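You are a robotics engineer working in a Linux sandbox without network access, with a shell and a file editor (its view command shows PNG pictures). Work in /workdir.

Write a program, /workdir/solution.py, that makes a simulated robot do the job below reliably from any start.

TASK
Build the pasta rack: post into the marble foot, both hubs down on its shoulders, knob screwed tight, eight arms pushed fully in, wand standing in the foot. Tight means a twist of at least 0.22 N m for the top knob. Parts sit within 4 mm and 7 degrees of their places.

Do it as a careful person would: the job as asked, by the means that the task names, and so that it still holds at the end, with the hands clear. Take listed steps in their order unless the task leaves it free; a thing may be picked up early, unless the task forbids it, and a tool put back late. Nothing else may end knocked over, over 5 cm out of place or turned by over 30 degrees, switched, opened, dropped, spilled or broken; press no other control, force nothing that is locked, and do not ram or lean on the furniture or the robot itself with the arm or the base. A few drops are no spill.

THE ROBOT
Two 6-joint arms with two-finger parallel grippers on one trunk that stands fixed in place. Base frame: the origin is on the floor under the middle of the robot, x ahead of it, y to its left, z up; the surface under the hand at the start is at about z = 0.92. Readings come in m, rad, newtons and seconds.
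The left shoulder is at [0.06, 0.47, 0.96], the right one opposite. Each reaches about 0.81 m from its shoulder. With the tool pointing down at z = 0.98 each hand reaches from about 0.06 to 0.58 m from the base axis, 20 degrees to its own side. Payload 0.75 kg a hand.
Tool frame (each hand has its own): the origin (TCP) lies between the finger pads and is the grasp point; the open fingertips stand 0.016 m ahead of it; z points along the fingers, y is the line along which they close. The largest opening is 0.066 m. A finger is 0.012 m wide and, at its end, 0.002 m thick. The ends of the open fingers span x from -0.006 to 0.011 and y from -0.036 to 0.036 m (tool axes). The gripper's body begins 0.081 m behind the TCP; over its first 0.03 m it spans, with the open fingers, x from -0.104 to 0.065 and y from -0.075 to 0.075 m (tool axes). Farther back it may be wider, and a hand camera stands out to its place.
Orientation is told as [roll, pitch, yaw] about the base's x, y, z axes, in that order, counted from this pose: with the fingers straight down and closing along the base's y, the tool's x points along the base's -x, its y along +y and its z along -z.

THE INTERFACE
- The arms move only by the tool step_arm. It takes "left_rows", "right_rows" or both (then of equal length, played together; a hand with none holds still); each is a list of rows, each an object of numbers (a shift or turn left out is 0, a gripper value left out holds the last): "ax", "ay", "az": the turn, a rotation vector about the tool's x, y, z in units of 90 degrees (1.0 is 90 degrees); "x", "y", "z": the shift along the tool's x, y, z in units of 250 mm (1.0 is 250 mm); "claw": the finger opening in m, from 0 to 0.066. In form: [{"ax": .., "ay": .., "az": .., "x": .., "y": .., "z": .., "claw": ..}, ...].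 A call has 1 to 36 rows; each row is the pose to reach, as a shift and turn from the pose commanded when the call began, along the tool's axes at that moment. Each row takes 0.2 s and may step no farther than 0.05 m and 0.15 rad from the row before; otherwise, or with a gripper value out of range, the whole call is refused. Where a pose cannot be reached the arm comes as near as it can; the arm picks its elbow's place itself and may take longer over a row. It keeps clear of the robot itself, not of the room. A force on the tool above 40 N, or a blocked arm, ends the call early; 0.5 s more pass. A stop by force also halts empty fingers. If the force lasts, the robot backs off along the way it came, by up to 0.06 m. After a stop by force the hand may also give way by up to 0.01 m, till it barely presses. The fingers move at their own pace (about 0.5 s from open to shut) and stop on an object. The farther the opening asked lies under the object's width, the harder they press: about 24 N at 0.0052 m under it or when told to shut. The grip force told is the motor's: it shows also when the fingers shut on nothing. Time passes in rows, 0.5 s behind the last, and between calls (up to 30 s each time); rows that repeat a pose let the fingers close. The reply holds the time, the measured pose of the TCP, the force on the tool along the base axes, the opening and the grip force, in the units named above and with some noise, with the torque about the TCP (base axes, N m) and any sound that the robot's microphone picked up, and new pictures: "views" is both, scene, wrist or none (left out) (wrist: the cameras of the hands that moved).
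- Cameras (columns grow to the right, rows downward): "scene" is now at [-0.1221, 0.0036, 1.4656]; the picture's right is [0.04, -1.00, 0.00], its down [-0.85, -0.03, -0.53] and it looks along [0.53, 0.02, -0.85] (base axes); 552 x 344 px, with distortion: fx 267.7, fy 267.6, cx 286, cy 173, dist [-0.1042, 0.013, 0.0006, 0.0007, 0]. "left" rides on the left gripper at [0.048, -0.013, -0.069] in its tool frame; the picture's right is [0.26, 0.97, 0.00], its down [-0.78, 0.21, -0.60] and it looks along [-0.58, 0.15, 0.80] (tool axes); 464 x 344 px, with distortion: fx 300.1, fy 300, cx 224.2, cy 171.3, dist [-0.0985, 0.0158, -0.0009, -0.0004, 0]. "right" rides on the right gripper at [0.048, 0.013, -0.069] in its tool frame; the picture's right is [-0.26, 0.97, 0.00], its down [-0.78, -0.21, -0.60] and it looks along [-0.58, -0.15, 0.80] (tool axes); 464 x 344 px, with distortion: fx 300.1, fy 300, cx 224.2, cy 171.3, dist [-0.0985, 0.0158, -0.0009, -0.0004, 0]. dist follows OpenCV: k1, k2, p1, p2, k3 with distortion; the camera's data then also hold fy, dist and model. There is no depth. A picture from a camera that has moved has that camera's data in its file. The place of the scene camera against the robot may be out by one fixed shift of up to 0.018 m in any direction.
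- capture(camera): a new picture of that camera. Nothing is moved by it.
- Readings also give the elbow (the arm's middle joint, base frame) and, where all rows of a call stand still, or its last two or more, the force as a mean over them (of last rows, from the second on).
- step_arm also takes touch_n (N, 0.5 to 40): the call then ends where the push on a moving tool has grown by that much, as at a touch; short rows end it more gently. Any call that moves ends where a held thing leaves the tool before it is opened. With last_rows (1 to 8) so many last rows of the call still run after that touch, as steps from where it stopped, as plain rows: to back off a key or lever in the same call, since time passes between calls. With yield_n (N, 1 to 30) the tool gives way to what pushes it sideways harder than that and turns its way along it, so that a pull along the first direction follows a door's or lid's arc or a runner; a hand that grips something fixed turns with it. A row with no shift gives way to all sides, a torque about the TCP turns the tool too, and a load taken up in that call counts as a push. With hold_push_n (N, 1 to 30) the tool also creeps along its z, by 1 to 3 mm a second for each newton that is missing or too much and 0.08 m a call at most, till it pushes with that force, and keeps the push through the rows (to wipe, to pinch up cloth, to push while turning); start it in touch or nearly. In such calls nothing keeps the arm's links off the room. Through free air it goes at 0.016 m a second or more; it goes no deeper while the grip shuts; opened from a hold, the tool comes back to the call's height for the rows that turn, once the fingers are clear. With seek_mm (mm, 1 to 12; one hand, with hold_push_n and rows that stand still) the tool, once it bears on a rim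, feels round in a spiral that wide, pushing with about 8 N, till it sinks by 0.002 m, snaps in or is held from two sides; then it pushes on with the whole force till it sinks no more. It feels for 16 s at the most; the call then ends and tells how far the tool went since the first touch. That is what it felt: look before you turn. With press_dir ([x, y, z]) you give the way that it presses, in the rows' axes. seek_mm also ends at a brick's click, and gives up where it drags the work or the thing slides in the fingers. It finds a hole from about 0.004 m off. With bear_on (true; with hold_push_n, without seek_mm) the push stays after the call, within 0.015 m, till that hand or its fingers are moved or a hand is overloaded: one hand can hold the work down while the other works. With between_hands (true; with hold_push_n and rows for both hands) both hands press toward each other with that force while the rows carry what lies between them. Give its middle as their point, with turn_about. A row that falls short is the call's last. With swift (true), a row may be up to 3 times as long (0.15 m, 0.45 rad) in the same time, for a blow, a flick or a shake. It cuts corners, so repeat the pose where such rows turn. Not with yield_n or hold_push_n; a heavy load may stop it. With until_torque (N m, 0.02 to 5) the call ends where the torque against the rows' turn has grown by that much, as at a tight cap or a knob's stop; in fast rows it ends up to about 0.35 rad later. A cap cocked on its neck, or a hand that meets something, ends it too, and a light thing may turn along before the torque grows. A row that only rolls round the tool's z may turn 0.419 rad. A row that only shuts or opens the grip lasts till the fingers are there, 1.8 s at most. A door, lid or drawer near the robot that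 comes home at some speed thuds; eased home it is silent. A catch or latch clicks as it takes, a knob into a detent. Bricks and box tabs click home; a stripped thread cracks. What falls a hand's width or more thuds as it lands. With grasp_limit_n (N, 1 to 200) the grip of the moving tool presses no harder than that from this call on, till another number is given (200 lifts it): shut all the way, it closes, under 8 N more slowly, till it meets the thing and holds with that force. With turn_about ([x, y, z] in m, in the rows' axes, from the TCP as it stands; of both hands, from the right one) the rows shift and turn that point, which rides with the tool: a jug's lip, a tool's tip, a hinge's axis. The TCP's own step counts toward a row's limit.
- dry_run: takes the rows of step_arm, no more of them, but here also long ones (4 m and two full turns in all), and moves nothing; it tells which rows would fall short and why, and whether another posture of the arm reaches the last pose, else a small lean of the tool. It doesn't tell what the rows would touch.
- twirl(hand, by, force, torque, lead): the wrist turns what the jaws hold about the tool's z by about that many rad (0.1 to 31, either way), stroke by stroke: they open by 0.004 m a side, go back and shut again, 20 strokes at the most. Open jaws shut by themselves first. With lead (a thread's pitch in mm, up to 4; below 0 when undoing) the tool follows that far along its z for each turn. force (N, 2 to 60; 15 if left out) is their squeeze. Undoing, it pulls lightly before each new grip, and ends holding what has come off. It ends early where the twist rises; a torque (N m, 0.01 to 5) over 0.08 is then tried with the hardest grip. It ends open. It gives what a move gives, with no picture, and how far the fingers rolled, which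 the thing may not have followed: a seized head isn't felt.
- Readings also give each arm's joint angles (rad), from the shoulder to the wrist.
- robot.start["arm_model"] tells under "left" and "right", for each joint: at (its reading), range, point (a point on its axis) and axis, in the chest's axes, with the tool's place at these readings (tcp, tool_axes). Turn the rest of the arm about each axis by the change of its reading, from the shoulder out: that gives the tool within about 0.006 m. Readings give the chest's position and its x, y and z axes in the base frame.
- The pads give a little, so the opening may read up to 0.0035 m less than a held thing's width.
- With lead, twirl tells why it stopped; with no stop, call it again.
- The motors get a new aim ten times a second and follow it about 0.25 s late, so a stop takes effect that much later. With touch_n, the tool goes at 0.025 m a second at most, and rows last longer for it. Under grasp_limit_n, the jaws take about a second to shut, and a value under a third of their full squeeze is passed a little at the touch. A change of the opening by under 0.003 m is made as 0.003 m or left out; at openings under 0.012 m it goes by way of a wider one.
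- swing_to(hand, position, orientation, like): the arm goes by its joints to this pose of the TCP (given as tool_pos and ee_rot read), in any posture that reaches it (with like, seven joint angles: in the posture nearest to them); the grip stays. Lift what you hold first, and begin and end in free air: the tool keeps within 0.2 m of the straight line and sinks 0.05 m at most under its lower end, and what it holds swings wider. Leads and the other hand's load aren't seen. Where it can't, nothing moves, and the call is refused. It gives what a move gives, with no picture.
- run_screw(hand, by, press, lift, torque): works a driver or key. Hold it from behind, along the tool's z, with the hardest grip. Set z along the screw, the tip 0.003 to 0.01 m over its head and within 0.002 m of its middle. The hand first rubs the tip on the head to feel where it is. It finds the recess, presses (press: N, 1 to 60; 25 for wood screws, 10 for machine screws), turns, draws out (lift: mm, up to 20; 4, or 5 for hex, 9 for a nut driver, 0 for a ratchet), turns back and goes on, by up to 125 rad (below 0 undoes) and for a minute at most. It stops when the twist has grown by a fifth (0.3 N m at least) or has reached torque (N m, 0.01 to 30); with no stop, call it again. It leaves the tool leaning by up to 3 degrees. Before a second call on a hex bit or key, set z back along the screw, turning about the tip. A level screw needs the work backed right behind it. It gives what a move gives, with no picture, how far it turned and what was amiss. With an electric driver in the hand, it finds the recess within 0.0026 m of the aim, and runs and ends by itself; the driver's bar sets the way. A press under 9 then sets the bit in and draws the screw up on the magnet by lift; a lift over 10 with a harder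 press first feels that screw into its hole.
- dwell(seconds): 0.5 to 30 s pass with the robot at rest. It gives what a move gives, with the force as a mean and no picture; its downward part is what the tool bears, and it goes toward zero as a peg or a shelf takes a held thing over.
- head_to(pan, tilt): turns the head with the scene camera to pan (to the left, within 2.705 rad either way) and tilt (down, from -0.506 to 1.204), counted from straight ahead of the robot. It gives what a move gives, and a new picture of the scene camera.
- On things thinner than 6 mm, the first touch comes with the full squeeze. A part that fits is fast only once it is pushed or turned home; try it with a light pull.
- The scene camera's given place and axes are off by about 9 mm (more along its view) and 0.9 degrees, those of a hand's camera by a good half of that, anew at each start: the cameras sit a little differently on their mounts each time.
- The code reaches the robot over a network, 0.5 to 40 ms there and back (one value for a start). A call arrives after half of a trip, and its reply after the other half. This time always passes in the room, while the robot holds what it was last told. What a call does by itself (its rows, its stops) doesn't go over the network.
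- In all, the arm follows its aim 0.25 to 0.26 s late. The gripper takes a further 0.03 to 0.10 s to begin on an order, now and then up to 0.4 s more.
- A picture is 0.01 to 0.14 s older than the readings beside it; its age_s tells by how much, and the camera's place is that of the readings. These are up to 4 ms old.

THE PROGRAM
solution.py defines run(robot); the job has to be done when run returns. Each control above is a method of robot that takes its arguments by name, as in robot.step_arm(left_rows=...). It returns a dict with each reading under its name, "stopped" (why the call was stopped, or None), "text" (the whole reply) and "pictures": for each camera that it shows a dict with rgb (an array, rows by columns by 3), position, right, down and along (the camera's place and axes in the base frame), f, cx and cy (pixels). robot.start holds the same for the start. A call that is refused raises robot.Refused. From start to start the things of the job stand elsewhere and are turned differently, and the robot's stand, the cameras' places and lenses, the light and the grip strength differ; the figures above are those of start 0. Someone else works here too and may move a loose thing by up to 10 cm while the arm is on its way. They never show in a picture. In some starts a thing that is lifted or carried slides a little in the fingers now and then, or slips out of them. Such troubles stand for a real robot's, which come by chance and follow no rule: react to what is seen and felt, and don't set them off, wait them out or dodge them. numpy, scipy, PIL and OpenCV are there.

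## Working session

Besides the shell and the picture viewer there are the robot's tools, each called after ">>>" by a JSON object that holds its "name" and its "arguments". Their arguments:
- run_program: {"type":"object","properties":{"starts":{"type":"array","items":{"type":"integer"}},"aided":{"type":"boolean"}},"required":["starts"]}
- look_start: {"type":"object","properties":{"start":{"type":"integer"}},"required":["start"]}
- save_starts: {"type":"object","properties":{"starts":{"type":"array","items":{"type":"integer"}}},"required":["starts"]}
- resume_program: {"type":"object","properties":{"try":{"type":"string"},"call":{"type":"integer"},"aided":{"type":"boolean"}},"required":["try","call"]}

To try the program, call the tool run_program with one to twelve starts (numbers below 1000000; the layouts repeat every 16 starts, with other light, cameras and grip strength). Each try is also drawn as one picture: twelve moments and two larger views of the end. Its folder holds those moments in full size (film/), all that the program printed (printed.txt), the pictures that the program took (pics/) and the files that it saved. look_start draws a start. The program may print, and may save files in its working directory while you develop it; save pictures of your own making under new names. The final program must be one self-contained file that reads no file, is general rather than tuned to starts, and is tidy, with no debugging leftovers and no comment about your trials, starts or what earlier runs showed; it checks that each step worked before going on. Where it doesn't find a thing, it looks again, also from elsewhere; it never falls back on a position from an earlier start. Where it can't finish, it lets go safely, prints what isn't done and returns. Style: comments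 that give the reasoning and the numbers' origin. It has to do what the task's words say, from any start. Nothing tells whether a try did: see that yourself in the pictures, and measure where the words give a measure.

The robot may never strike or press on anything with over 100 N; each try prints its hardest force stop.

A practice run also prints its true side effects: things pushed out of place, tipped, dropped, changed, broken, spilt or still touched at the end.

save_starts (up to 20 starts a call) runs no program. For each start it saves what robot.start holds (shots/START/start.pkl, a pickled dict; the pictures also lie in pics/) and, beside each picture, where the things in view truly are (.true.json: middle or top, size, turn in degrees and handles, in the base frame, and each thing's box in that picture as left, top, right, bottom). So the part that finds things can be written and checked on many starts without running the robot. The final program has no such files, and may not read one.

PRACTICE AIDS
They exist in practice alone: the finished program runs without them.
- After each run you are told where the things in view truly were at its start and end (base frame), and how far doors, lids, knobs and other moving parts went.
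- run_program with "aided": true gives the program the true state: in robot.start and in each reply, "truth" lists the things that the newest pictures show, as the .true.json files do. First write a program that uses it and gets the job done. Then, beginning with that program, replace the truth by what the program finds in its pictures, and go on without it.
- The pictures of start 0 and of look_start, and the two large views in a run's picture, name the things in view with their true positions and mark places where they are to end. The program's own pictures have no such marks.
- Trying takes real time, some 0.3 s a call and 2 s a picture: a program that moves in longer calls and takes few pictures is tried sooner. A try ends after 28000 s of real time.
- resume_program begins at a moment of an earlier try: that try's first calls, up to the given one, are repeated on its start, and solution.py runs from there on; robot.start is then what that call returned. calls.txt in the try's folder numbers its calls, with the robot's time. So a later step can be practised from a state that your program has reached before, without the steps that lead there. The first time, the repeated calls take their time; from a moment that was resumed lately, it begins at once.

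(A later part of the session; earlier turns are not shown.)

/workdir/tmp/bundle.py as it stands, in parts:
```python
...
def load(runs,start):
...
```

```bash
cd /workdir && sed -n 200,380p src/i_hands.py; cat src/j_fitting.py
```

```text
            self.motion.glide(arm, part.pose() @ grip @ short @ pose((0, 0, -0.005)), learn=0)
            part.loosen(2)
        raise Stuck(f'the fingers do not get round the {part.name}')

    @staticmethod
    def clearance(part, grip, grips_):
        backs = np.arange(0.01, 0.05, 0.002)
        fingers = hand_boxes(grip @ pose(-backs[:, None] * UP), grips_.width - 4 * MM)[1]
        return backs[min((gaps_between(fingers, boxes_of(part.shape, np.eye(4))) < 2 * MM).sum(), len(backs) - 1)]

    def sighted(self, arm, part):
        if not self.eyes.look(arm, [part], (0, 3, 9)):
            raise Lost(part)

    def take(self, part, choice):
        """Grip a part where it is."""
        arm, grip = choice.arm, inverse(part.pose()) @ choice.tool
        self.make_room(arm, np.array([choice.q, self.posture(arm, choice.tool, choice.q)]), WIDE_OPEN)
        postures = np.array([choice.q, self.posture(arm, choice.tool @ BACK, choice.q)])
        self.go(arm, choice.q, WIDE_OPEN if self.space(arm, WIDE_OPEN).gaps(postures).min() > 0.008 else choice.grips.opening)
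        self.glance()
        self.motion.glide(arm, choice.tool @ BACK, 0.02)
        self.sighted(arm, part)
        arm.claw = choice.grips.opening
        self.close_in(arm, part, choice._replace(placed=part.pose(), tool=part.pose() @ grip))

    def pick(self, part, choice):
        self.take(part, choice)
        self.motion.glide(choice.arm, shifted(choice.arm.pose(), LIFT))
        self.check_held(choice.arm, part)

    def check_held(self, arm, part):
        if arm.width < arm.held_width - 3 * MM:
            part.lose()
            raise Stuck(f'the {part.name} has slipped out of the fingers')

    def offers(self, part, local, holding, wishes):
        """The ways in which the other hand gets past the one that holds the part at local with one
        of these grips: (the wish, the taker's pose in the giver's frame, its merit)."""
        offers = []
        giver = joined([boxes for T, width in ((np.eye(4), holding.width), (np.eye(4), holding.opening), (BACK, holding.opening))
                        for boxes in hand_boxes(T, width)])
        for wish in wishes:
            tools = local @ part.alike @ wish.grips.poses[wish.grip]
            gap = np.full(len(tools), FAR)
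            for T, width in ((np.eye(4), wish.grips.width), (np.eye(4), wish.grips.opening), (BACK, wish.grips.opening)):
                if (gap > 0).any():
                    gap[gap > 0] = np.minimum(gap[gap > 0], gaps_between(joined(hand_boxes(tools[gap > 0] @ T, width)), giver))
            offers += [(wish, T, wish.score + np.sqrt(min(g / 0.012, 1)) - 1) for T, g in zip(tools, gap) if g > 3 * MM]
        return offers

    def meeting(self, part, wishes):
        """Postures for both arms in which the other takes the part with one of the wished grips."""
        giver, taker, local = part.parent, self.other(part.parent), part.local()
        offers = self.offers(part, local, self.actual_grip(part), wishes)
        if not offers:
            return None
        n = 40000
        merit, relative = np.array([o[2] for o in offers]), np.array([o[1] for o in offers])
        odds = np.exp(3 * (merit - merit.max()))
        which = self.random.choice(len(offers), n, p=odds / odds.sum())
        # Over the table, so that what slips there doesn't fall off it.
        gives = pose(self.random.uniform((0.28, -0.25, 1.0), (0.45, 0.25, 1.2), (n, 3)), Rotation.random(n, self.random).as_matrix())
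        takes = gives @ relative[which]
        keep = (gives[:, 1, 2] * giver.side > 0) & (takes[:, 1, 2] * taker.side > 0)
        gives, takes, which = gives[keep], takes[keep], which[keep]
        keep = (giver.ease(giver.solve(gives)).max(1) > 0.15) & (taker.ease(taker.solve(takes)).max(1) > 0.15)
        gives, takes, which = gives[keep][:500], takes[keep][:500], which[keep][:500]
        giving, taking = self.space(giver, alone=True), self.space(taker, WIDE_OPEN, (), alone=True)
        first = self.rate(giver, [(gives, giving), (gives @ BACK, giving)])
        second = self.rate(taker, [(takes @ BACK, taking), (takes, taking)])
        i, j = np.nonzero(first[0][:, None] == second[0])
        scores = first[2][i] + second[2][j] + merit[which[first[0][i]]]
        for k in np.argsort(-scores)[:30]:
            index, q_give, q_take = first[0][i[k]], first[1][i[k]], second[1][j[k]]
            q_at = taker.solve_near(takes[index], q_take)
            frames = taker.frames(np.array([q_take, q_at]))
            links_ = joined([boxes_of(UPPER_ARM, frames[1]), boxes_of(FOREARM, frames[2])])
            if gaps_between(links_, arm_boxes(giver, q_give, giver.width)).min() > 0.03:
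                return q_give, offers[which[index]][0]._replace(tool=takes[index], q=q_take, placed=gives[index] @ local)
        return None

    def hand_over(self, part, q_give, choice):
        giver, taker = part.parent, choice.arm
        grip = inverse(choice.placed) @ choice.tool
        self.make_room(giver, q_give)
        self.go(giver, q_give)
        self.check_held(giver, part)
        part.loosen(1)
        self.eyes.look(giver, [part], (0, 3, 9))
        self.go(taker, self.posture(taker, part.pose() @ grip @ BACK, choice.q), choice.grips.opening, shoo=False)
        self.sighted(taker, part)
        self.close_in(taker, part, choice._replace(placed=part.pose(), tool=part.pose() @ grip))
        self.let_go(giver)
        self.check_held(taker, part)

    def posture(self, arm, tool, like):
        q = arm.solve_near(tool, like)
        if np.isnan(q).any():
            raise Stuck(f'out of the {arm.name} arm\'s reach')
        return q

    def let_go(self, arm):
        self.motion.fingers(arm, arm.opening)
        self.motion.glide(arm, arm.pose() @ BACK, 0.008)

    def actual_grip(self, part):
        arm = part.parent
        return Grips(inverse(part.local())[None], np.zeros(1), arm.width, arm.opening)

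    def best_pick(self, part, places):
        """The pick that does best together with what follows it: seating, a hand-over or a new pick."""
        def value(pick):
            return pick.score + max(c.score - PUT_DOWN_COST * (c.arm is not pick.arm or c.grips is not pick.grips or c.grip != pick.grip)
                                    for c in places)
        picks = [c for arm in self.arms for g in part.grips for c in self.pick_choices(arm, part, g).values()]
        best = max(picks, key=value, default=None)
        worth = value(best) if best else -np.inf
        for pick in sorted(picks, key=lambda c: -c.score)[:12]:
            wishes = [c for c in places if c.arm is not pick.arm and pick.score + c.score - HAND_OVER_COST > worth][:20]
            for _, _, merit in self.offers(part, inverse(pick.grips.poses[pick.grip]), pick.grips, wishes):
                if pick.score + merit - HAND_OVER_COST > worth:
                    best, worth = pick, pick.score + merit - HAND_OVER_COST
        return best, worth

    def put_down(self, part, places=()):
        """Lay a part down; if it is still to go to one of these places, where it is best picked for that."""
        arm, local, n = part.parent, part.local(), 300
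        spots = pose(self.random.uniform((0.3, -0.5, 0), (0.48, 0.5, 0), (n, 3))) @ turn('z', self.random.uniform(0, 2 * np.pi, n))
        options = []
        for support, lying in [self.kit.perches(part)] + [(None, spots @ resting) for resting in part.restings[:2]]:
            others = [boxes_of(t.shape, t.pose()) for t in self.things if t.known and t not in (part, support)]
            lying = lying[gaps_between(boxes_of(part.shape, lying), joined(others)) > 0.015]
            lying = (lying[:, None] @ part.alike).reshape(-1, 4, 4)
            lying = self.random.permutation(lying)[:1000]
            tools, space = lying @ inverse(local), self.space(arm, arm.opening, (), alone=True)
            index, q, score = self.rate(arm, [(shifted(tools, LIFT), space), (tools, space), (tools @ BACK, space)])
            for k in np.argsort(-score)[:40:8]:
                take_back = self.eyes.remember()
                part.lay(lying[index[k]], 1)
                options.append((score[k] + 0.3 * bool(support) + (self.best_pick(part, places)[1] if places else 0), lying[index[k]], q[k]))
                take_back()
        if not options:
            raise Stuck(f'no place to put the {part.name} down')
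        _, T, q = max(options, key=lambda option: option[0])
        self.make_room(arm, np.array([q, self.posture(arm, T @ inverse(local), q)]))
        self.go(arm, q)
        self.check_held(arm, part)
        self.motion.glide(arm, shifted(T @ inverse(part.local()), 8 * MM * UP), hold=1)
        self.motion.glide(arm, shifted(T @ inverse(part.local()), -1.5 * MM * UP), 0.003, hold=1, learn=0)
        part.lay(T, 2)
        self.let_go(arm)

    def fetch(self, part, seat):
        """Get the part into a hand that can put it in its seat. Gives the choice for that."""
        places = sorted((c for arm in self.arms for g in part.grips for c in self.seat_choices(arm, part, seat, g).values()),
                        key=lambda c: -c.score)
        if not places:
            raise Stuck(f'neither hand reaches the seat of the {part.name}')
        for changes in range(4):
            if part.parent not in self.arms:
                choice, _ = self.best_pick(part, places)
                if not choice:
                    raise Stuck(f'neither hand can take the {part.name}')
                self.pick(part, choice)
            own = self.seat_choices(part.parent, part, seat, self.actual_grip(part)).get(0)
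            least = own.score + HAND_OVER_COST + 0.3 + changes if own else -np.inf
            meeting = self.meeting(part, [c for c in places if c.arm is not part.parent and c.score > least][:30])
            if meeting:
                self.hand_over(part, *meeting)
            elif own:
                return own
            else:
                self.put_down(part, places)
        raise Stuck(f'no grip to put the {part.name} in with')
# ---------------------------------------------------------------------------------------------
# Putting a held part in its seat.
# ---------------------------------------------------------------------------------------------

class Fitting:
    def __init__(self, hands, part, seat, choice):
        self.hands, self.motion, self.part, self.seat, self.choice = hands, hands.motion, part, seat, choice
        self.arm, self.eye = choice.arm, hands.other(choice.arm)
        # Which way round it goes in.
        self.like = part.alike[norm(twist_between(self.base() @ part.alike, choice.tool @ part.local())[:, 3:]).argmin()]

    def base(self):
        return self.seat.parent.pose() @ self.seat.local

    def tool(self, height):
        """The tool's pose with the part this far out of its seat."""
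        return self.base() @ pose(height * UP) @ self.like @ inverse(self.part.local())

    def error(self):
        """The part's pose against its seat, as a twist about the end that goes in first."""
        mouth = pose(self.seat.mouth)
        return twist_between(self.base() @ mouth, self.part.pose() @ inverse(self.like) @ mouth)

    def height(self):
        return self.error()[2]

    def tip(self):
        return carry(self.part.local() @ inverse(self.like), self.seat.mouth)

    def insert(self):
        self.stage()
        try:
            for gate in self.seat.gates:
                self.enter(gate)
            self.push_home()
        except Stuck:
            self.withdraw()
            raise

    def stage(self):
        """Bring the part before its seat, and keep the rest of its way free of the other arm."""
        hands, arm, part = self.hands, self.arm, self.part
        passing = np.array([self.choice.q] + [hands.posture(arm, self.choice.tool @ T, self.choice.q) for T in (np.eye(4), BACK)])
        hands.make_room(arm, passing)
        hands.go(arm, self.choice.q)
        hands.check_held(arm, part)
        hands.glance()
        hands.kept_free = [arm_boxes(arm, q, arm.opening) for q in passing] + [boxes_of(part.shape, self.base())]
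        part.loosen(3)      # it may have slid in the fingers on the way
        self.watch(1.5 * MM)

    def watch(self, enough):
        things, point = (self.part, self.seat.parent), carry(self.base(), self.seat.mouth + self.height() * UP)
        for knocks in (3, 9):
            seen = self.hands.watch(self.eye, *things, point, enough, knocks=(0, knocks))
            if len(seen) == 2 and self.hands.eyes.doubt(self.hands.eyes.doubt_between(*things, point)) < enough + 0.6 * MM:
                return
        self.hands.check_held(self.arm, self.part)
        raise Lost(self.seat.parent if self.part in seen else self.part)

    def enter(self, gate):
        """Get the part well past the rim of a hole. Where it catches, back off and look anew."""
        inside = max(gate - 8 * MM, 0)
        for _ in range(4):
            if self.height() < gate + 5 * MM or self.creep(gate + 5 * MM, 0.01):
                self.line_up(gate + 4 * MM)
                self.watch(0.3 * MM)
                self.line_up(gate + 3 * MM)
                if self.creep(inside, 2.5 * MM) and self.height_in_picture() < gate - 4 * MM:
                    return
            self.line_up(self.height() + 8 * MM)
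            self.part.loosen(1)
            self.seat.parent.loosen(1)
        raise Stuck(f'the {self.part.name} does not go in')

    def line_up(self, height):
        for _ in range(8):
            error = self.error()
            if norm(error[:2]) < 0.4 * MM and norm(error[3:]) < 0.8 * DEG and abs(error[2] - height) < 1.5 * MM:
                return
            self.motion.glide(self.arm, self.tool(height), hold=1)

    def creep(self, goal, step):
        """Go down to a height in steps, mending the line on the way. Gives whether it got there."""
        height = self.height()
        while height > goal:
            height = max(height - step, goal)
            for _ in range(3):
                self.motion.glide(self.arm, self.tool(height), 0.004, hold=1, learn=0.3)
                if norm(self.error()[:2]) < 0.9 * MM:
                    break
            # In free air the soft arm trails its aim by under 3 mm.
            if self.height() > height + 4.5 * MM:
                return False
        return True

    def height_in_picture(self):
        """The post leans by 2.5 degrees at a touch, which the arm cannot feel, and stands up again
        when let go. So a picture has to tell how far in the part is; it is then forgotten."""
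        eyes, things = self.hands.eyes, [self.seat.parent, self.part]
        take_back = eyes.remember()
        self.hands.kit.post.loosen(2 * (self.hands.kit.post.seat is not None))
        self.part.loosen(0.5)
        eyes.look(self.eye, things)
        height = self.height()
        take_back()
        return height

    def push_home(self):
        """The arm is a spring of 0.75 N/mm, so aiming past the seat pushes with up to 9 N. At a
        rod, the post's lean takes up 9 mm of that, and the foot would tip at 5 N."""
        self.creep(0, 5 * MM if self.height() < 0.02 else 0.01)
        for past in (4, 8, 12):
            self.motion.glide(self.arm, self.tool(-past * MM), 0.003, hold=1, learn=0)
            height = self.height_in_picture()
            if height < 1.5 * MM:
                break
        if height > 4 * MM:
            raise Stuck(f'the {self.part.name} stops {height / MM:.0f} mm short')
        self.motion.glide(self.arm, self.tool(0), 0.003, learn=0)

    def withdraw(self):
        if self.part.parent is self.arm:
            self.motion.glide(self.arm, self.tool(self.seat.gates[0] + 0.02), 0.005, learn=0)

    def release(self):
        self.part.lodge(self.seat, 0, 2 * MM)
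        self.hands.let_go(self.arm)
        self.hands.kept_free = []
```

```bash
cd /workdir && cat src/k_screwing.py src/l_job.py; cat tmp/dev.py tmp/full.py build.py
```

```text
# ---------------------------------------------------------------------------------------------
# Screwing the knob on. No hand reaches over the post's top, so it is turned from the side, in
# strokes: the hand swings round the post, opens and swings back.
# ---------------------------------------------------------------------------------------------

class Screwing:
    STEP = 4 * DEG
    PITCH = 1 * MM
    # The task asks for 0.22 N m. The twist is read to some 0.05 N m; the pads slip at about 0.35.
    ASKED, TIGHT = 0.22, 0.35
    GRIPS = grips(32, 48, [((0, 0, 27), 4, slanted(a), (0, 1, 0), 0) for a in (50, 60, 70, 80)])

    def __init__(self, hands):
        self.hands, self.motion, self.knob = hands, hands.motion, hands.kit.knob
        self.height = min(twist_between(self.knob.seat.local, self.knob.local())[2], 0)
        arcs = [(arm, grip, *self.arc(arm, grip)) for arm in hands.arms for grip in self.GRIPS.poses]
        self.arm, self.grip, self.angles, self.postures = max(arcs, key=lambda arc: len(arc[2]) * (1 + hands.whim * hands.random.normal()))
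        if len(self.angles) < 6:
            raise Stuck('neither hand can swing round the knob')

    def axis(self):
        return self.knob.seat.parent.pose() @ self.knob.seat.local

    def tool(self, angles, press=0.0):
        return self.axis() @ pose((self.height - press) * UP) @ turn('z', angles) @ self.grip

    def arc(self, arm, grip):
        """The longest clockwise swing with this grip: the angles, and the postures along it."""
        angles = -np.arange(0, 2 * np.pi, self.STEP)
        space = self.hands.space(arm, self.GRIPS.opening, (), without=[self.knob], alone=True)
        tools = self.axis() @ turn('z', angles) @ grip
        q = np.array([arm.solve(shifted(tools, height * UP)) for height in (-(THREAD + 2) * MM, 2 * MM)])
        fine = (arm.ease(q) > 0.08).all(0)
        fine[fine] = space.gaps(q[0][fine], fine=3) > 0.012
        best = [], []
        for first, wrist in zip(*np.nonzero(fine & (arm.ease(arm.solve(tools @ BACK)) > 0))):
            order = (first + np.arange(30)) % len(angles)
            steady = fine[order, wrist] & (abs(np.diff(q[0, order, wrist], axis=0, prepend=q[0, order[:1], wrist])).max(1) < 0.25)
            count = np.append(steady, False).argmin()
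            if count > len(best[0]):
                best = angles[first] - self.STEP * np.arange(count), q[0, order[:count], wrist]
        return best

    def swing(self, angles, press=0.0, **options):
        path = [self.arm.q]
        for T in self.tool(angles, press):
            path.append(self.hands.posture(self.arm, T, path[-1]))
        self.motion.follow(self.arm, path[1:], **options)

    def swing_back(self, index):
        self.swing(np.append(self.angles[index:0:-2], self.angles[0]), hold=1)
        self.motion.settle(self.arm, self.tool(self.angles[0]), 1.2 * MM, tries=3)

    def idle_twists(self):
        """What the joints' friction makes the twist read at each angle, with the fingers open."""
        twists = [0.0]
        for k in range(1, len(self.angles)):
            self.swing(self.angles[k:k + 1], learn=0)
            twists.append(self.arm.moment[2])
        self.swing_back(len(self.angles) - 1)
        return twists

    def stroke(self, idle):
        """Gives the most twist that was felt, and the angle at which the knob held firm (or None)."""
        arm, index, twists = self.arm, 0, [0.0]
        self.motion.fingers(arm, 0.0, 4)
        width, firm = arm.width, False
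        if abs(width + 1.5 * MM - self.GRIPS.width) > 3 * MM:
            raise Stuck(f'the fingers shut to {width / MM:.0f} mm, not on the knob')
        while index < len(self.angles) - 1 and not firm:
            ahead = self.angles[index + 1:][:4 if twists[-1] < 0.15 else 1]
            self.swing(ahead, 1.5 * MM, learn=0)
            index += len(ahead)
            twists.append(arm.moment[2] - idle[index])
            # A knob that holds against the pads rolls out between them, so the grip narrows.
            firm = twists[-1] > self.TIGHT or arm.width < width - 1.5 * MM
        self.twists = twists
        self.motion.fingers(arm, self.GRIPS.opening)
        self.height = max(self.height - self.PITCH * index * self.STEP / (2 * np.pi), -THREAD * MM)
        self.swing_back(index)
        return max(twists), index * self.STEP if firm else None

    def tighten(self):
        """Turn till the knob holds firm in two strokes running, the second time at once."""
        hands, arm = self.hands, self.arm
        hands.make_room(arm, self.postures, self.GRIPS.opening)
        hands.go(arm, hands.posture(arm, self.tool(self.angles[0]) @ BACK, self.postures[0]), self.GRIPS.opening)
        hands.sighted(arm, self.knob)
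        arm.opening = self.GRIPS.opening
        self.motion.glide(arm, self.tool(self.angles[0]))
        self.swing_back(0)
        idle, felt = self.idle_twists(), []
        for _ in range(int(1.5 * THREAD * MM / self.PITCH * 2 * np.pi / np.ptp(self.angles)) + 4):
            twist, firm = self.stroke(idle)
            felt = felt + [twist] if firm else []
            if len(felt) > 1 and firm < 45 * DEG and max(felt) > self.ASKED + 0.05:
                hands.let_go(arm)
                return max(felt)
        hands.let_go(arm)
        raise Stuck('the knob does not come tight')
# ---------------------------------------------------------------------------------------------
# The job. What is to do next is read off the parts' state, so a setback only undoes its own step.
# ---------------------------------------------------------------------------------------------

class Job:
    TRIES = 8       # for each step

    def __init__(self, robot):
        self.hands = Hands(robot)
        self.kit, self.eyes, self.motion, self.arms = self.hands.kit, self.hands.eyes, self.hands.motion, self.hands.arms
        self.calibrated = set()

    def todo(self):
        """The parts that aren't home yet, each with its seat, in the task's order."""
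        kit = self.kit
        # The rods lie on the right, and a hand has to get at them from above: so the ones nearest
        # to the rack are taken first, and the holes on that side are filled last.
        holes = [hole for hole in kit.holes if not any(rod.seat is hole for rod in kit.rods)]
        if kit.pale.known and kit.dark.known and kit.dark.home:
            holes.sort(key=lambda hole: -(hole.parent.pose() @ hole.local)[:3, 2] @ (0.7, 0.7, 0))
        rods = sorted((rod for rod in kit.rods if not rod.home), key=lambda rod: (not rod.seat, rod.parent not in self.arms))
        pairs = [(part, kit.seats[part]) for part in (kit.post, kit.pale, kit.dark, kit.knob)]
        pairs += [(rod, rod.seat or holes.pop(0)) for rod in rods] + [(kit.wand, kit.seats[kit.wand])]
        return [(part, seat) for part, seat in pairs if not part.home]

    def build(self):
        setbacks = Counter()
        while self.todo():
            left = len(self.todo())
            self.hands.whim = min(0.15 * setbacks[left], 0.5)
            try:
                self.get_ready(use_head=setbacks[left] % 3 < 2)
                self.fit(*self.todo()[0])
                if not self.todo():
                    self.inspect()
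            except Stuck as trouble:
                print(f'Setback: {trouble}.')
                setbacks[left] += 1
                if isinstance(trouble, Lost):
                    self.doubt(trouble.thing)
                if setbacks[left] >= self.TRIES:
                    return

    # ----- getting ready -----

    def get_ready(self, use_head):
        """From any state that a setback may have left, to one in which all is known and free."""
        hands = self.hands
        self.loosen_up()
        if not self.eyes.head.known:
            # Pan 0 and tilt 0.72 show all of the table that the arms reach.
            self.motion.take(hands.robot.head_to(pan=0.0, tilt=0.72))
            self.eyes.place_head(self.motion.reply['pictures']['scene'])
        for arm in self.arms:
            if arm not in self.calibrated:
                self.search([self.kit.foot], use_head)
                self.calibrate(arm)
        hands.headroom = 0.042      # the loose parts are up to 38 mm high
        self.search(self.kit.parts, use_head)

    def loosen_up(self):
        """Notice what has slipped out, and take the fingers off what they aren't to hold."""
        hands = self.hands
        hands.kept_free = []
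        for arm in self.arms:
            if arm.aim is None:
                self.motion.fingers(arm, arm.claw)
            for part in hands.held(arm):
                hands.check_held(arm, part)
            if arm.claw == 0 and not hands.held(arm):
                hands.let_go(arm)

    def doubt(self, thing):
        """A part wasn't seen. One that is held or seated has only shifted; another is searched for."""
        if thing.seat or thing.parent in self.arms:
            thing.loosen(3)
            self.kit.foot.loosen(2)
        else:
            thing.lose()

    def search(self, needed, use_head):
        if all(part.known for part in needed):
            return
        for view in self.views(use_head):
            for askew in (0, 12):
                for part in self.kit.parts:
                    if part.anchor is None and find(self.eyes, view, part, askew) and part is self.kit.rest:
                        for rod in self.kit.rods[::-1]:
                            if rod.parent is part:
                                self.eyes.measure(view, rod)
                if all(part.known for part in needed):
                    return
        raise Stuck('not found: ' + ', '.join(part.name for part in needed if not part.known))

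    def views(self, use_head):
        """The head's view with the arms out of it, then the hands' from all over the table."""
        hands = self.hands
        for arm in self.arms:
            hands.go(arm, HOME, shoo=False)
        if use_head:
            yield self.eyes.capture(self.eyes.head)
        for x, y in ((0.35, 0.1), (0.5, 0.1), (0.35, 0.35), (0.52, 0.35), (0.35, 0.55)):
            for arm in self.arms:
                postures = self.high_viewpoints(arm, np.array([x, -y * arm.side, TABLE]))
                if len(postures) and not hands.held(arm):
                    steepness = -(arm.pose(postures) @ arm.lens())[:, 2, 2]
                    hands.go(arm, postures[(steepness + 0.1 * hands.random.normal(size=len(postures))).argmax()], WIDE_OPEN)
                    yield self.eyes.capture(arm)

    def high_viewpoints(self, arm, point):
        """An arm that isn't calibrated yet may be 30 mm off, so these keep well clear."""
        postures = self.hands.viewpoints(arm, point, (0.26, 0.32), 200)
        return postures[self.hands.space(arm, WIDE_OPEN).gaps(postures) > 0.035] if len(postures) else postures

    def calibrate(self, arm):
        """Learn an arm's errors by looking at the foot, and at parts on its own side, in five
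        unlike postures. If the foot isn't met, a wrong fit has come before: all is taken back."""
        hands, foot = self.hands, self.kit.foot
        near = sorted((part for part in self.kit.parts if part.known and part.stuff),
                      key=lambda part: norm(part.centre() - arm.shoulder[:3, 3]))
        take_back, past = self.eyes.remember(), [arm.q]
        for target in (foot, foot, near[min(2, len(near) - 1)], foot, near[0]):
            postures = self.high_viewpoints(arm, target.centre())
            if not len(postures):
                continue
            unlike = np.argsort(np.min([abs(postures - q) @ SWEEP for q in past], 0))
            hands.go(arm, postures[unlike[int(0.7 * len(unlike)) * (len(past) > 1)]], WIDE_OPEN)
            past.append(arm.q)
            if not self.eyes.look(arm, [target], (0,)) and target is foot:
                take_back()
                raise Lost(foot)
        hands.go(arm, HOME, shoo=False)
        self.calibrated.add(arm)

    # ----- the steps -----

    def fit(self, part, seat):
        if part.seat is None:
            fitting = Fitting(self.hands, part, seat, self.hands.fetch(part, seat))
            fitting.insert()
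            fitting.release()
            self.check(part, fitting.eye)
        elif part is not self.kit.knob:
            self.push_again(part)
        if part is self.kit.knob:
            self.tighten()
        part.home = True

    def tighten(self):
        kit, screwing = self.kit, Screwing(self.hands)
        twist = screwing.tighten()
        # The twist turns post and hubs as far as their square holes let them, and maybe the foot.
        for turned in (kit.foot, kit.post, kit.pale, kit.dark):
            turned.loosen(3)
        self.check(kit.knob, screwing.arm, -THREAD * MM)
        print(f'The knob held against {twist:.2f} N m.')

    def push_again(self, part):
        """Grip a part that stands proud of its seat, and push it on."""
        hands, seat = self.hands, part.seat
        choices = [c for arm in self.arms for g in part.grips for c in hands.pick_choices(arm, part, g, level=False).values()]
        if not choices:
            raise Stuck(f'neither hand can get at the {part.name}')
        choice = max(choices, key=lambda c: c.score)
        hands.take(part, choice)
        fitting = Fitting(hands, part, seat, choice._replace(tool=choice.arm.pose()))
        try:
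            fitting.watch(0.5 * MM)
            fitting.push_home()
        except Stuck:
            fitting.withdraw()
            raise
        fitting.release()
        self.check(part, fitting.eye)

    def check(self, part, eye, height=0.0):
        """Look whether a part sits at this height in its seat, well within the task's 4 mm and 7 degrees."""
        seat = part.seat
        for where, doubt in ((height, 2 * MM), (seat.gates[0] / 2, seat.gates[0] / 2)):
            part.lodge(seat, where, doubt)
            if part in self.hands.watch(eye, part, seat.parent, part.centre(), 0.7 * MM):
                off = twist_between(seat.local, part.local())
                if off[2] > height + 2.5 * MM or norm(off[3:5]) > 5 * DEG:
                    raise Stuck(f'the {part.name} stands {(off[2] - height) / MM:.0f} mm proud')
                return
            eye = self.hands.other(eye)
        part.lose()
        raise Stuck(f'the {part.name} is not in its seat')

    def inspect(self):
        """With the hands clear, see that all is still in place; look closely at what seems not to be."""
        self.go_home()
        view = self.eyes.capture(self.eyes.head)
        for part in [part for part in self.kit.parts if part.seat]:
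            fit = self.eyes.match(view, part, 2)[0]
            if fit and fit.quality < self.eyes.GOOD:
                self.check(part, self.arms[int(part.centre()[1] < 0)], -THREAD * MM * (part is self.kit.knob))
                part.home = True

    def go_home(self):
        for arm in self.arms:
            self.hands.go(arm, HOME, None if self.hands.held(arm) else WIDE_OPEN)

    def finish(self):
        self.loosen_up()
        self.go_home()
        for part, _ in self.todo():
            print(f'Not done: the {part.name}.')


def run(robot):
    job = Job(robot)
    job.build()
    job.finish()
DEBUG=None
import pickle, json, time, os, sys
np.set_printoptions(suppress=True, linewidth=190, precision=2)
CAL0 = {'left': ([0.5,-0.26,-0.02,-1.85,-3.1,-5.98], [-10.6,-2.65,0.1,0.53,0.31,0], [-1.9,0.4,-4.1,0.25,-0.7,-0.27]),
        'right': ([-1.57,0.02,0.21,4.73,-0.16,3.17], [0.6,-3.0,-1.1,0.32,-0.09,0], [0.8,0.5,0.4,0,0,0.09])}
U6 = np.array([MM]*3+[DEG]*3)
def known_cal(arm):
    o,b,m = CAL0[arm.name]; B = arm.belief
    B.fade(arm.offsets,0,np.eye(6)*(0.1*DEG)**2); B.fade(arm.base,0,np.diag(spread(0.5,0.05)**2)); B.fade(arm.mount,0,np.diag(spread(0.3,0.05)**2))
    B.mean[arm.offsets]=np.array(o)*DEG; B.mean[arm.base]=np.array(b)*U6; B.mean[arm.mount]=np.array(m)*U6
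def true_pose(t):
    c=np.array(t['centre']); y=t['yaw']*DEG; n=t['name']
    if n=='rack post': return pose([c[0],c[1],0.933])@turn('z',y)@turn('y',np.pi/2)@pose((0,0,-0.164))
    if n=='rack arm': return pose([c[0],c[1],0.9405])@turn('z',y)@turn('y',np.pi/2)
    if n=='red wand': return pose([c[0],c[1],0.9405])@turn('z',y+np.pi/2)@turn('y',np.pi/2)
    if n=='notched rest': return pose([c[0],c[1],0.92])@turn('z',y+np.pi/2)
    if 'hub' in n: return pose([c[0],c[1],0.935])@turn('z',y)
    return pose([c[0],c[1],0.92])@turn('z',y)
class Spy:
    """Counts calls and logs replies."""
    def __init__(s,robot,n=0): s.r=robot; s.start=robot.start; s.Refused=robot.Refused; s.n=n; s.pics=0; s.clock=robot.start['clock']
    def __getattr__(s,k):
        if k in('r','log','n'): raise AttributeError(k)
        f=getattr(s.r,k)
        def g(**kw):
            r=f(**kw); s.n+=1; s.pics+=k=='capture'; s.clock=r.get('clock',s.clock)
            if r.get('stopped') or 'ound' in r['text'] and 'round' not in r['text']: log(s,'REPLY '+r['text'][:300].replace('\n',' | '))
            return r
        return g
def draw(E,view,things,sc=2,crop=None):
    im=cv2.resize(view.raw[...,::-1],None,fx=sc,fy=sc,interpolation=cv2.INTER_CUBIC)
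    view.pose, view.solids = E.viewpoint(view.eye)[0], E.solids(view.eye)
    for th in things:
        if not th.known: continue
        _,uv,n,_=view.marks(th.shape,inverse(view.pose)@th.pose(),view.screens(th),th is not getattr(view.eye,'fingers',None))
        if not len(uv): continue
        off,g=view.edges(uv,n,2)
        for p,a,o,s in zip(uv,n,off,g):
            t=np.array([-a[1],a[0]]); A,B=[np.round((((p+e*t*1.0)+.5)*sc-.5)*16).astype(int) for e in(-1,1)]
            cv2.line(im,tuple(map(int,A)),tuple(map(int,B)),(0,255,0) if abs(o)<.7 and s>4 else (255,0,255),1,cv2.LINE_AA,4)
    return im
def tile(ims,out,cols):
    h=max(i.shape[0] for i in ims); w=max(i.shape[1] for i in ims); ims=[np.pad(i,((0,h-i.shape[0]),(0,w-i.shape[1]),(0,0))) for i in ims]
    ims+=[ims[0]*0]*(-len(ims)%cols); cv2.imwrite(out,np.vstack([np.hstack(ims[i:i+cols]) for i in range(0,len(ims),cols)]))
def shapes():
    return {'marble foot':foot_shape(),'rack post':post_shape(),'pale hub':hub_shape(21),'dark hub':hub_shape(14.2),'rack arm':rod_shape(),'red wand':wand_shape(),'top knob':knob_shape(),'notched rest':rest_shape()}
def truth_things(start=0):
    return json.load(open(f'/workdir/shots/{start}/pics/000_scene.true.json'))['things']
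TRUE={'foot':'marble foot','post':'rack post','knob':'top knob','wand':'red wand','pale hub':'pale hub','dark hub':'dark hub','rest':'notched rest'}
def true_of(part,things):
    c=[true_pose(t) for t in things if t['name']==TRUE.get(part.name,'rack arm')]
    if not c: return None
    return min(c,key=lambda T:norm(carry(T,part.middle)-part.centre())) if part.known else c[0]
def world(H, things, knocks=1):
    K=H.kit
    for p in K.parts:
        if p.parent is None: p.lay(true_of(p,things),knocks)
    return K
def save_state(J,tag):
    H=J.hands; objs=H.arms+H.things; ix=lambda p: None if p is None else objs.index(p); seats=[None]+list(H.kit.seats.values())+H.kit.holes
    st=dict(mean=H.belief.mean,cov=H.belief.cov,n=H.robot.n,things=[(t.name,ix(t.parent),t.anchor,t.play,[s is t.seat for s in seats].index(True),t.home) for t in H.things],head=(H.eyes.head.anchor,H.eyes.head.play),
      arms=[{k:getattr(a,k) for k in('aim','claw','opening','held_width')} for a in H.arms],edges=[H.motion.edges[a] for a in H.arms],ways=[H.motion.ways[a] for a in H.arms],lenses=H.eyes.lenses,
      headroom=H.headroom,cal=[a in J.calibrated for a in H.arms],rng=H.random.bit_generator.state,q=[a.q for a in H.arms],width=[a.width for a in H.arms])
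    pickle.dump(st,open(f'state_{tag}.pkl','wb'))
def load_state(J,path,offline=False):
    H=J.hands; st=pickle.load(open(path,'rb')); objs=H.arms+H.things; seats=[None]+list(H.kit.seats.values())+H.kit.holes
    H.belief.mean,H.belief.cov=st['mean'],st['cov']; H.robot.n=st['n']; H.eyes.lenses=st['lenses']; H.headroom=st['headroom']; H.random.bit_generator.state=st['rng']
    for t,(n,p,a,pl,s,h) in zip(H.things,st['things']):
        assert t.name==n; t.parent,t.anchor,t.play,t.seat,t.home=(None if p is None else objs[p]),a,pl,seats[s],h
    H.eyes.head.anchor,H.eyes.head.play=st['head']; J.calibrated={a for a,c in zip(H.arms,st['cal']) if c}
    for a,d,e,w in zip(H.arms,st['arms'],st['edges'],st['ways']): a.__dict__.update(d); H.motion.edges[a]=e; H.motion.ways[a]=w
    if offline:
        for a,q,w in zip(H.arms,st['q'],st['width']): a.q,a.width=q,w; a.fingers.shape=fingers_shape(w)
def record_looks(H,sc=2):
    """Draws every look with the fitted edges."""
    E=H.eyes
    def look(eye,wanted=(),*a,**k):
        r=Eyes.look(E,eye,wanted,*a,**k); im=draw(E,E.view,list(H.things)+([eye.fingers] if eye is not E.head else []),sc)
        cv2.putText(im,f"{H.robot.n} {eye.name} {[t.name for t in r]}/{len(wanted)}",(4,18),0,.6,(0,255,255),2); cv2.imwrite(f'look_{H.robot.n:04d}.jpg',im,[1,80]); return r
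    E.look=look
def mmdeg(t): return np.round(t/U6,1)
def short(x):
    if isinstance(x,(Thing,Arm)): return x.name
    if isinstance(x,Choice): return f'<{x.arm.name} w{x.grips.width*1e3:.0f} g{x.grip} s{x.score:.1f}>' if x.grips else '<>'
    if isinstance(x,Seat): return f'@{x.parent.name}:{heading((x.parent.pose()@x.local)[:3,2])/DEG:.0f}' if x.parent.known else '@?'
    if isinstance(x,(list,set,tuple)): return '['+' '.join(map(short,x))+']' if len(x)<9 else '[..]'
    if isinstance(x,(float,np.floating)): return f'{x*1e3:.1f}m' if abs(x)<0.13 else f'{x:.2f}'
    if isinstance(x,np.ndarray): return str(np.round(x,2)) if x.size<7 else '..'
    if isinstance(x,View): return 'view:'+x.eye.name
    return str(x) if isinstance(x,(int,bool,str,np.bool_,type(None))) else ''
LOG=[]; DEPTH=[0]; T0=time.time()
def log(R,s):
    line=f"{R.n:4d} {R.clock:5.0f}s {time.process_time():4.0f}c "+'  '*DEPTH[0]+s
    with open('trace.txt','a') as f: f.write(line+'\n')
def trace(R,cls,name,note=None,enter=True):
    f=getattr(cls,name) if cls else globals()[name]
    def g(*a,**k):
        args=' '.join(filter(None,map(short,a[1:])))
        if enter: log(R,f'{name} {args}')
        DEPTH[0]+=1
        try: r=f(*a,**k)
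        except Stuck as e:
            DEPTH[0]-=1; log(R,f'{name} !! {e}'); raise
        DEPTH[0]-=1
        if note or not enter: log(R,f'{name}{"" if enter else " "+args} -> {short(r)} {note(*a) if note else ""}')
        return r
    setattr(cls,name,g) if cls else globals().__setitem__(name,g)
def instrument(R,J,pictures=True):
    H=J.hands
    if pictures: record_looks(H,1.5)
    of=Job.fit
    def fit(s,part,seat):
        save_state(s,f'{R.n:04d}'); return of(s,part,seat)
    Job.fit=fit
    err=lambda F,*a: f'err {mmdeg(F.error())} F{np.round(F.arm.force)}'
    for n in('fit','calibrate','tighten','push_again','inspect','finish'): trace(R,Job,n)
    trace(R,Job,'check',lambda s,p,*a: f'{mmdeg(twist_between(p.seat.local,p.local()))}',False)
    for n in('take','hand_over'): trace(R,Hands,n)
    trace(R,Hands,'grasp',lambda s,a,p,c: f'w{a.width*1e3:.1f} f{a.grip:.0f}',False)
    trace(R,Hands,'fetch',None,False); trace(R,Hands,'watch',lambda s,a,t,o,p,*x: f'{s.eyes.doubt(s.eyes.doubt_between(t,o,p))*1e3:.2f}',False)
    trace(R,None,'find',lambda e,v,p,*a: np.round(p.centre(),3) if p.known else '',False)
    trace(R,Eyes,'look',lambda *a: LASTFIT.pop() if LASTFIT else '',False)
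    for n in('stage','enter','push_home','withdraw'): trace(R,Fitting,n,err)
    for n in('creep','line_up','height_in_picture'): trace(R,Fitting,n,err,False)
    trace(R,Screwing,'stroke',lambda s,*a: f'{np.round(s.twists,2)} n{len(s.angles)} {s.arm.name}',False)
    om,ol=Eyes.match,Eyes.look; fits=[]
    def match(s,view,thing,knocks=0,guessed=None):
        r=om(s,view,thing,knocks,guessed)
        if r[0]: fits.append((thing,f'{thing.name}{"*"+str(knocks) if knocks else ""}:{r[0].quality:.2f}/{r[0].count}/{r[0].surprise:.0f}'))
        return r
    def look(s,eye,wanted=(),*a,**k):
        fits.clear(); r=ol(s,eye,wanted,*a,**k); log(R,'     '+' '.join(x for t,x in fits if t in wanted or t.name=='fingers')); return r
    Eyes.match,Eyes.look=match,look
LASTFIT=[]
def dev_run(robot,state=None,main=None):
    R=Spy(robot); J=Job(R)
    if state: load_state(J,state)
    instrument(R,J)
    try:
        if main: main(R,J)
        else: J.build(); J.finish()
    finally:
        print(f'calls {R.n} pictures {R.pics} sim {R.clock:.0f}s cpu {time.process_time():.0f}s wall {time.time()-T0:.0f}s')
def run(robot):
    dev_run(robot)
"""python3 build.py [dev_main]  -> solution.py (dev: imports the library, runs tmp/<dev_main>.py)"""
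import sys,glob
src='\n\n'.join(open(f).read().rstrip('\n')+'\n' for f in sorted(glob.glob('/workdir/src/*.py')))
open('/workdir/tmp/lib.py','w').write(src)
if len(sys.argv)>1:
    if sys.argv[1]=='final': open('/workdir/solution.py','w').write(src)
    else: open('/workdir/solution.py','w').write(src+'\n\n'+open('/workdir/tmp/dev.py').read()+'\n\n'+open(f'/workdir/tmp/{sys.argv[1]}.py').read())
```

```bash
cd /workdir && ls runs/020_start0 | grep -v "^look_\|^state_" ; cat runs/020_start0/printed.txt; ls runs/020_start0/film; du -sh runs; df -h /workdir | tail -1; cat shots/0/pics/000_scene.true.json | head -c 2500
```

```text
calls.txt
film
film.png
pics
printed.txt
solution.py
trace.txt
The knob held against 0.32 N m.
calls 1177 pictures 197 sim 2032s cpu 136s wall 3054s
00_0s.png
01_92s.png
02_222s.png
03_399s.png
04_598s.png
05_818s.png
06_1176s.png
07_1412s.png
08_1519s.png
09_1681s.png
10_1856s.png
11_2032s.png
446M	runs
/dev/vda        252G  2.2G   79G   3% /
{"time_s": 0.0, "things": [{"name": "marble foot", "centre": [0.381, 0.0, 0.937], "size": [0.15, 0.15, 0.035], "yaw": 16.0, "tilt": 0, "foot_top_z": [0.92, 0.955], "box": [264, 84, 333, 142]}, {"name": "rack post", "centre": [0.311, 0.324, 0.933], "size": [0.026, 0.026, 0.328], "yaw": 93.0, "tilt": 90, "foot_top_z": [0.92, 0.946], "box": [112, 120, 234, 137]}, {"name": "pale hub", "centre": [0.433, 0.272, 0.935], "size": [0.064, 0.064, 0.03], "yaw": 66.0, "tilt": 0, "foot_top_z": [0.92, 0.95], "box": [183, 81, 218, 110]}, {"name": "dark hub", "centre": [0.415, 0.155, 0.935], "size": [0.064, 0.064, 0.03], "yaw": -67.0, "tilt": 0, "foot_top_z": [0.92, 0.95], "box": [226, 87, 256, 116]}, {"name": "rack arm", "centre": [0.354, -0.142, 0.941], "size": [0.14, 0.011, 0.011], "yaw": 12.0, "tilt": 14, "foot_top_z":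 [0.935, 0.948], "box": [343, 101, 362, 144]}, {"name": "rack arm", "centre": [0.36, -0.175, 0.941], "size": [0.14, 0.011, 0.011], "yaw": 12.0, "tilt": 14, "foot_top_z": [0.935, 0.948], "box": [355, 100, 375, 143]}, {"name": "rack arm", "centre": [0.367, -0.207, 0.941], "size": [0.14, 0.011, 0.011], "yaw": 12.0, "tilt": 14, "foot_top_z": [0.935, 0.948], "box": [366, 100, 386, 141]}, {"name": "rack arm", "centre": [0.373, -0.239, 0.941], "size": [0.14, 0.011, 0.011], "yaw": 12.0, "tilt": 14, "foot_top_z": [0.935, 0.948], "box": [377, 99, 399, 140]}, {"name": "rack arm", "centre": [0.38, -0.272, 0.941], "size": [0.14, 0.011, 0.011], "yaw": 12.0, "tilt": 14, "foot_top_z": [0.935, 0.948], "box": [389, 98, 411, 139]}, {"name": "rack arm", "centre": [0.387, -0.304, 0.941], "size": [0.14, 0.011, 0.011], "yaw": 12.0, "tilt": 14, "foot_top_z": [0.935, 0.948], "box": [399, 97, 423, 138]}, {"name": "rack arm", "centre": [0.393, -0.336, 0.941], "size": [0.14, 0.011, 0.011], "yaw": 12.0, "tilt": 14, "foot_top_z": [0.935, 0.948], "box": [409, 96, 434, 136]}, {"name": "rack arm", "centre": [0.4, -0.369, 0.941], "size": [0.14, 0.011, 0.011], "yaw": 12.0, "tilt": 14, "foot_top_z": [0.935, 0.948], "box": [420, 95, 446, 135]}, {"name": "red wand", "centre": [0.399, -0.402, 0.941], "size": [0.014, 0.014, 0.165], "yaw": -78.0, "tilt": 90, "foot_top_z": [0.932, 0.949], "box": [430, 94, 460, 140]}, {"name": "top knob", "centre": [0.378, 0.397, 0.939], "size": [0.034, 0.034, 0.038], "yaw": 126.0, "tilt": 0, "foot_top_z": [0.92, 0.958], "box": [144, 99, 160, 116]}, {"name": "notched rest", "centre": [0.38, -0.273, 0.93], "size": [0.31, 0.1, 0.021], "yaw": -78.0, "tilt": 0, "foot_
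```

View /workdir/runs/020_start0/film.png

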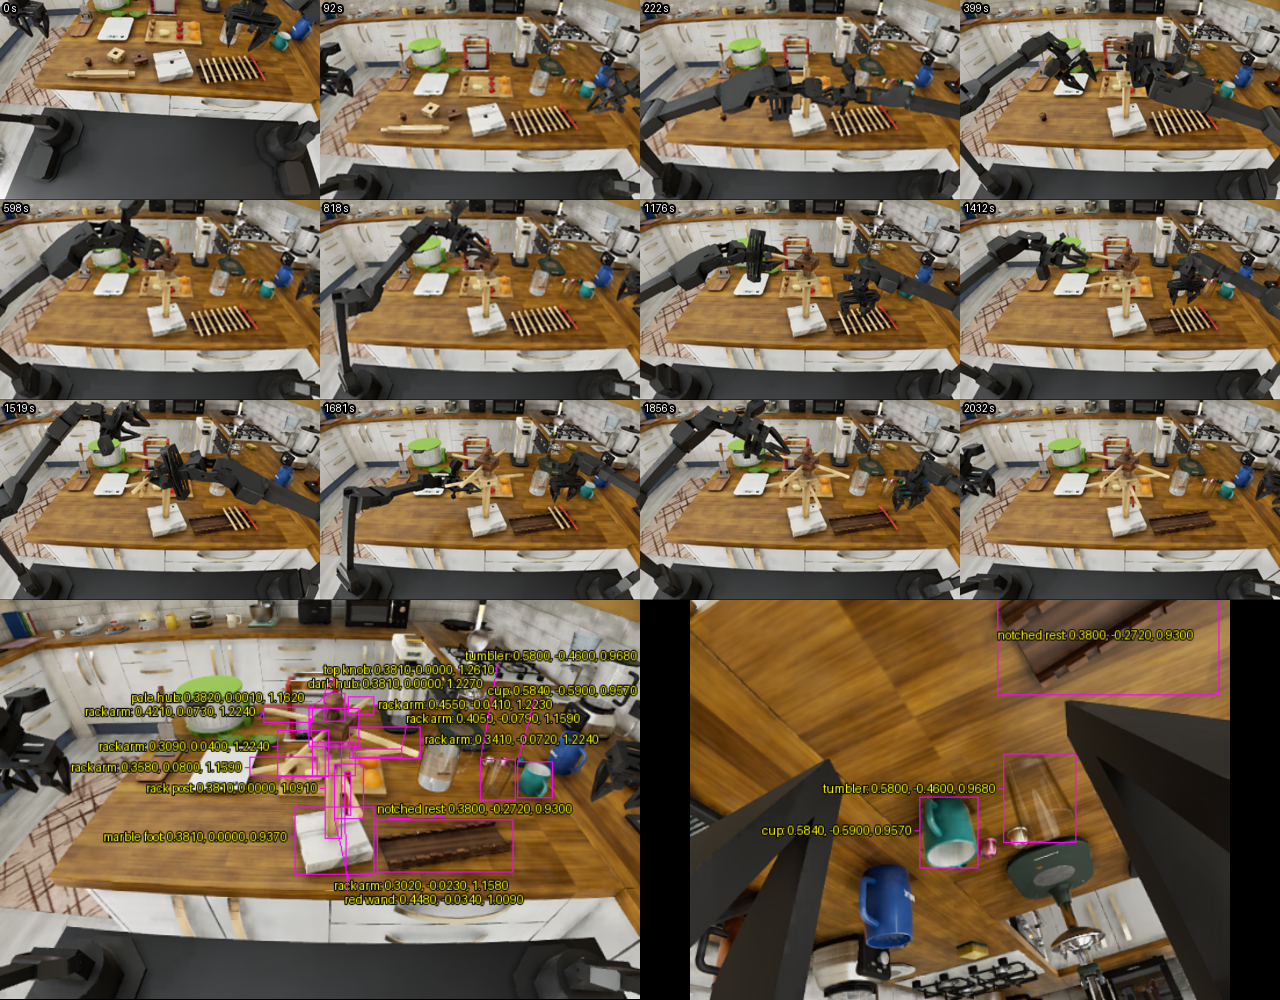

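View /workdir/start0/pics/000_scene.png

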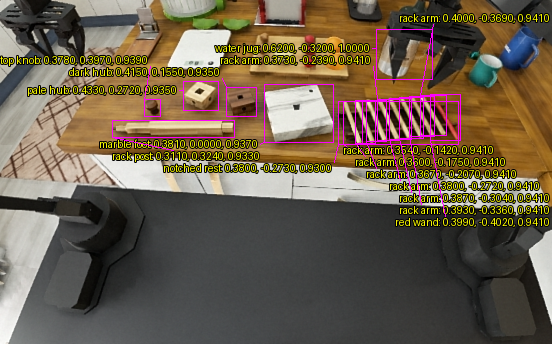

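```bash
cd /workdir && python3 -c "
import json
d=json.load(open('shots/0/pics/000_scene.true.json'))
print(d.keys())
for t in d['things'][10:]: print(t)
"; ls runs; ls runs/01[5-8]*/; cat runs/018*/printed.txt | head -50
```

```text
dict_keys(['time_s', 'things'])
{'name': 'rack arm', 'centre': [0.393, -0.336, 0.941], 'size': [0.14, 0.011, 0.011], 'yaw': 12.0, 'tilt': 14, 'foot_top_z': [0.935, 0.948], 'box': [409, 96, 434, 136]}
{'name': 'rack arm', 'centre': [0.4, -0.369, 0.941], 'size': [0.14, 0.011, 0.011], 'yaw': 12.0, 'tilt': 14, 'foot_top_z': [0.935, 0.948], 'box': [420, 95, 446, 135]}
{'name': 'red wand', 'centre': [0.399, -0.402, 0.941], 'size': [0.014, 0.014, 0.165], 'yaw': -78.0, 'tilt': 90, 'foot_top_z': [0.932, 0.949], 'box': [430, 94, 460, 140]}
{'name': 'top knob', 'centre': [0.378, 0.397, 0.939], 'size': [0.034, 0.034, 0.038], 'yaw': 126.0, 'tilt': 0, 'foot_top_z': [0.92, 0.958], 'box': [144, 99, 160, 116]}
{'name': 'notched rest', 'centre': [0.38, -0.273, 0.93], 'size': [0.31, 0.1, 0.021], 'yaw': -78.0, 'tilt': 0, 'foot_top_z': [0.92, 0.941], 'box': [338, 101, 458, 144]}
{'name': 'water jug', 'centre': [0.62, -0.32, 1.0], 'size': [0.145, 0.1, 0.16], 'yaw': -90.0, 'tilt': 0, 'foot_top_z': [0.92, 1.08], 'box': [376, 29, 432, 79]}
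002_start1
003_start0
004_start0
005_start0
006_start0
007_start0
008_start0
009_start0
010_start0
011_start0
012_start0
013_start0
014_start0
015_start0
016_start0
017_start0
018_start0
019_start17
019_start18
019_start19
019_start20
019_start21
019_start22
019_start23
019_start24
020_start0
runs/015_start0/:
calls.txt
film
film.png
look_0387.jpg
look_0397.jpg
look_0399.jpg
look_0401.jpg
look_0406.jpg
look_0408.jpg
look_0410.jpg
pics
printed.txt
solution.py
state_r.pkl
state_r1.pkl
state_r2.pkl

runs/016_start0/:
calls.txt
film
film.png
look_0387.jpg
look_0393.jpg
look_0396.jpg
look_0404.jpg
look_0407.jpg
look_0409.jpg
look_0411.jpg
look_0415.jpg
look_0417.jpg
look_0418.jpg
look_0420.jpg
look_0421.jpg
look_0423.jpg
look_0424.jpg
look_0426.jpg
look_0427.jpg
pics
printed.txt
solution.py
state_r1.pkl
state_r2.pkl

runs/017_start0/:
calls.txt
film
film.png
look_0418.jpg
look_0420.jpg
look_0422.jpg
look_0424.jpg
look_0426.jpg
look_0428.jpg
look_0430.jpg
look_0432.jpg
look_0434.jpg
look_0436.jpg
look_0438.jpg
look_0440.jpg
look_0442.jpg
look_0444.jpg
look_0446.jpg
look_0448.jpg
look_0450.jpg
look_0452.jpg
look_0454.jpg
look_0456.jpg
look_0458.jpg
look_0460.jpg
look_0462.jpg
look_0464.jpg
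look_0466.jpg
look_0468.jpg
look_0470.jpg
look_0472.jpg
look_0474.jpg
look_0476.jpg
look_0478.jpg
look_0480.jpg
look_0482.jpg
look_0484.jpg
look_0486.jpg
look_0488.jpg
pics
printed.txt
solution.py

runs/018_start0/:
calls.txt
film
film.png
pics
printed.txt
solution.py
[ 0.1  0.2  1.8  0.1 -0.  -0.1]
0.0254
0 [0.1 0.6 0.5] 0.0 -1.8 9.9 ([0.303, -0.025, 1.162], [0.382, -0.001, 1.162], np.float64(82.6)) []
6 [-0.4  1.6  1.1] 0.9 5.6 -15.9 ([0.302, -0.025, 1.162], [0.382, -0.002, 1.162], np.float64(83.2)) []
12 [-0.4  4.4  2.8] 2.1 8.3 -20.6 ([0.301, -0.026, 1.162], [0.381, -0.005, 1.162], np.float64(82.7)) []
18 [-0.   7.1  5.2] 4.3 13.4 -27.0 ([0.299, -0.028, 1.161], [0.379, -0.008, 1.162], np.float64(82.5)) []
24 [-0.6 10.4  5.2] 5.9 16.7 -30.6 ([0.298, -0.031, 1.161], [0.378, -0.01, 1.163], np.float64(82.7)) []
Traceback (most recent call last):
  File "solution.py", line 1612, in run
    M.glide(b,shifted(T,axis*d*MM*0.8),learn=0,hold=1); t1=M.reply['text']; M.glide(arm,F.tool(-d*MM),learn=0,hold=2); t2=M.reply['text']
    ~~~~~~~^^^^^^^^^^^^^^^^^^^^^^^^^^^^^^^^^^^^^^^^^^^
  File "solution.py", line 692, in glide
    self.follow(arm, self.line(arm, goal, step), **options)
    ~~~~~~~~~~~^^^^^^^^^^^^^^^^^^^^^^^^^^^^^^^^^^^^^^^^^^^^
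  File "solution.py", line 661, in follow
    self.play(arm, aims + [aim] * hold, **options)
    ~~~~~~~~~^^^^^^^^^^^^^^^^^^^^^^^^^^^^^^^^^^^^^
  File "solution.py", line 650, in play
    raise Stuck(f'the {arm.name} arm was stopped: {self.reply["stopped"] or "out of reach"}')
<run_path>.Stuck: the right arm was stopped: stopped in row 3 (right hand): the force on the tool passed its limit at 40 N (the readings are from after the stop); the commanded pose is now the measured one
```

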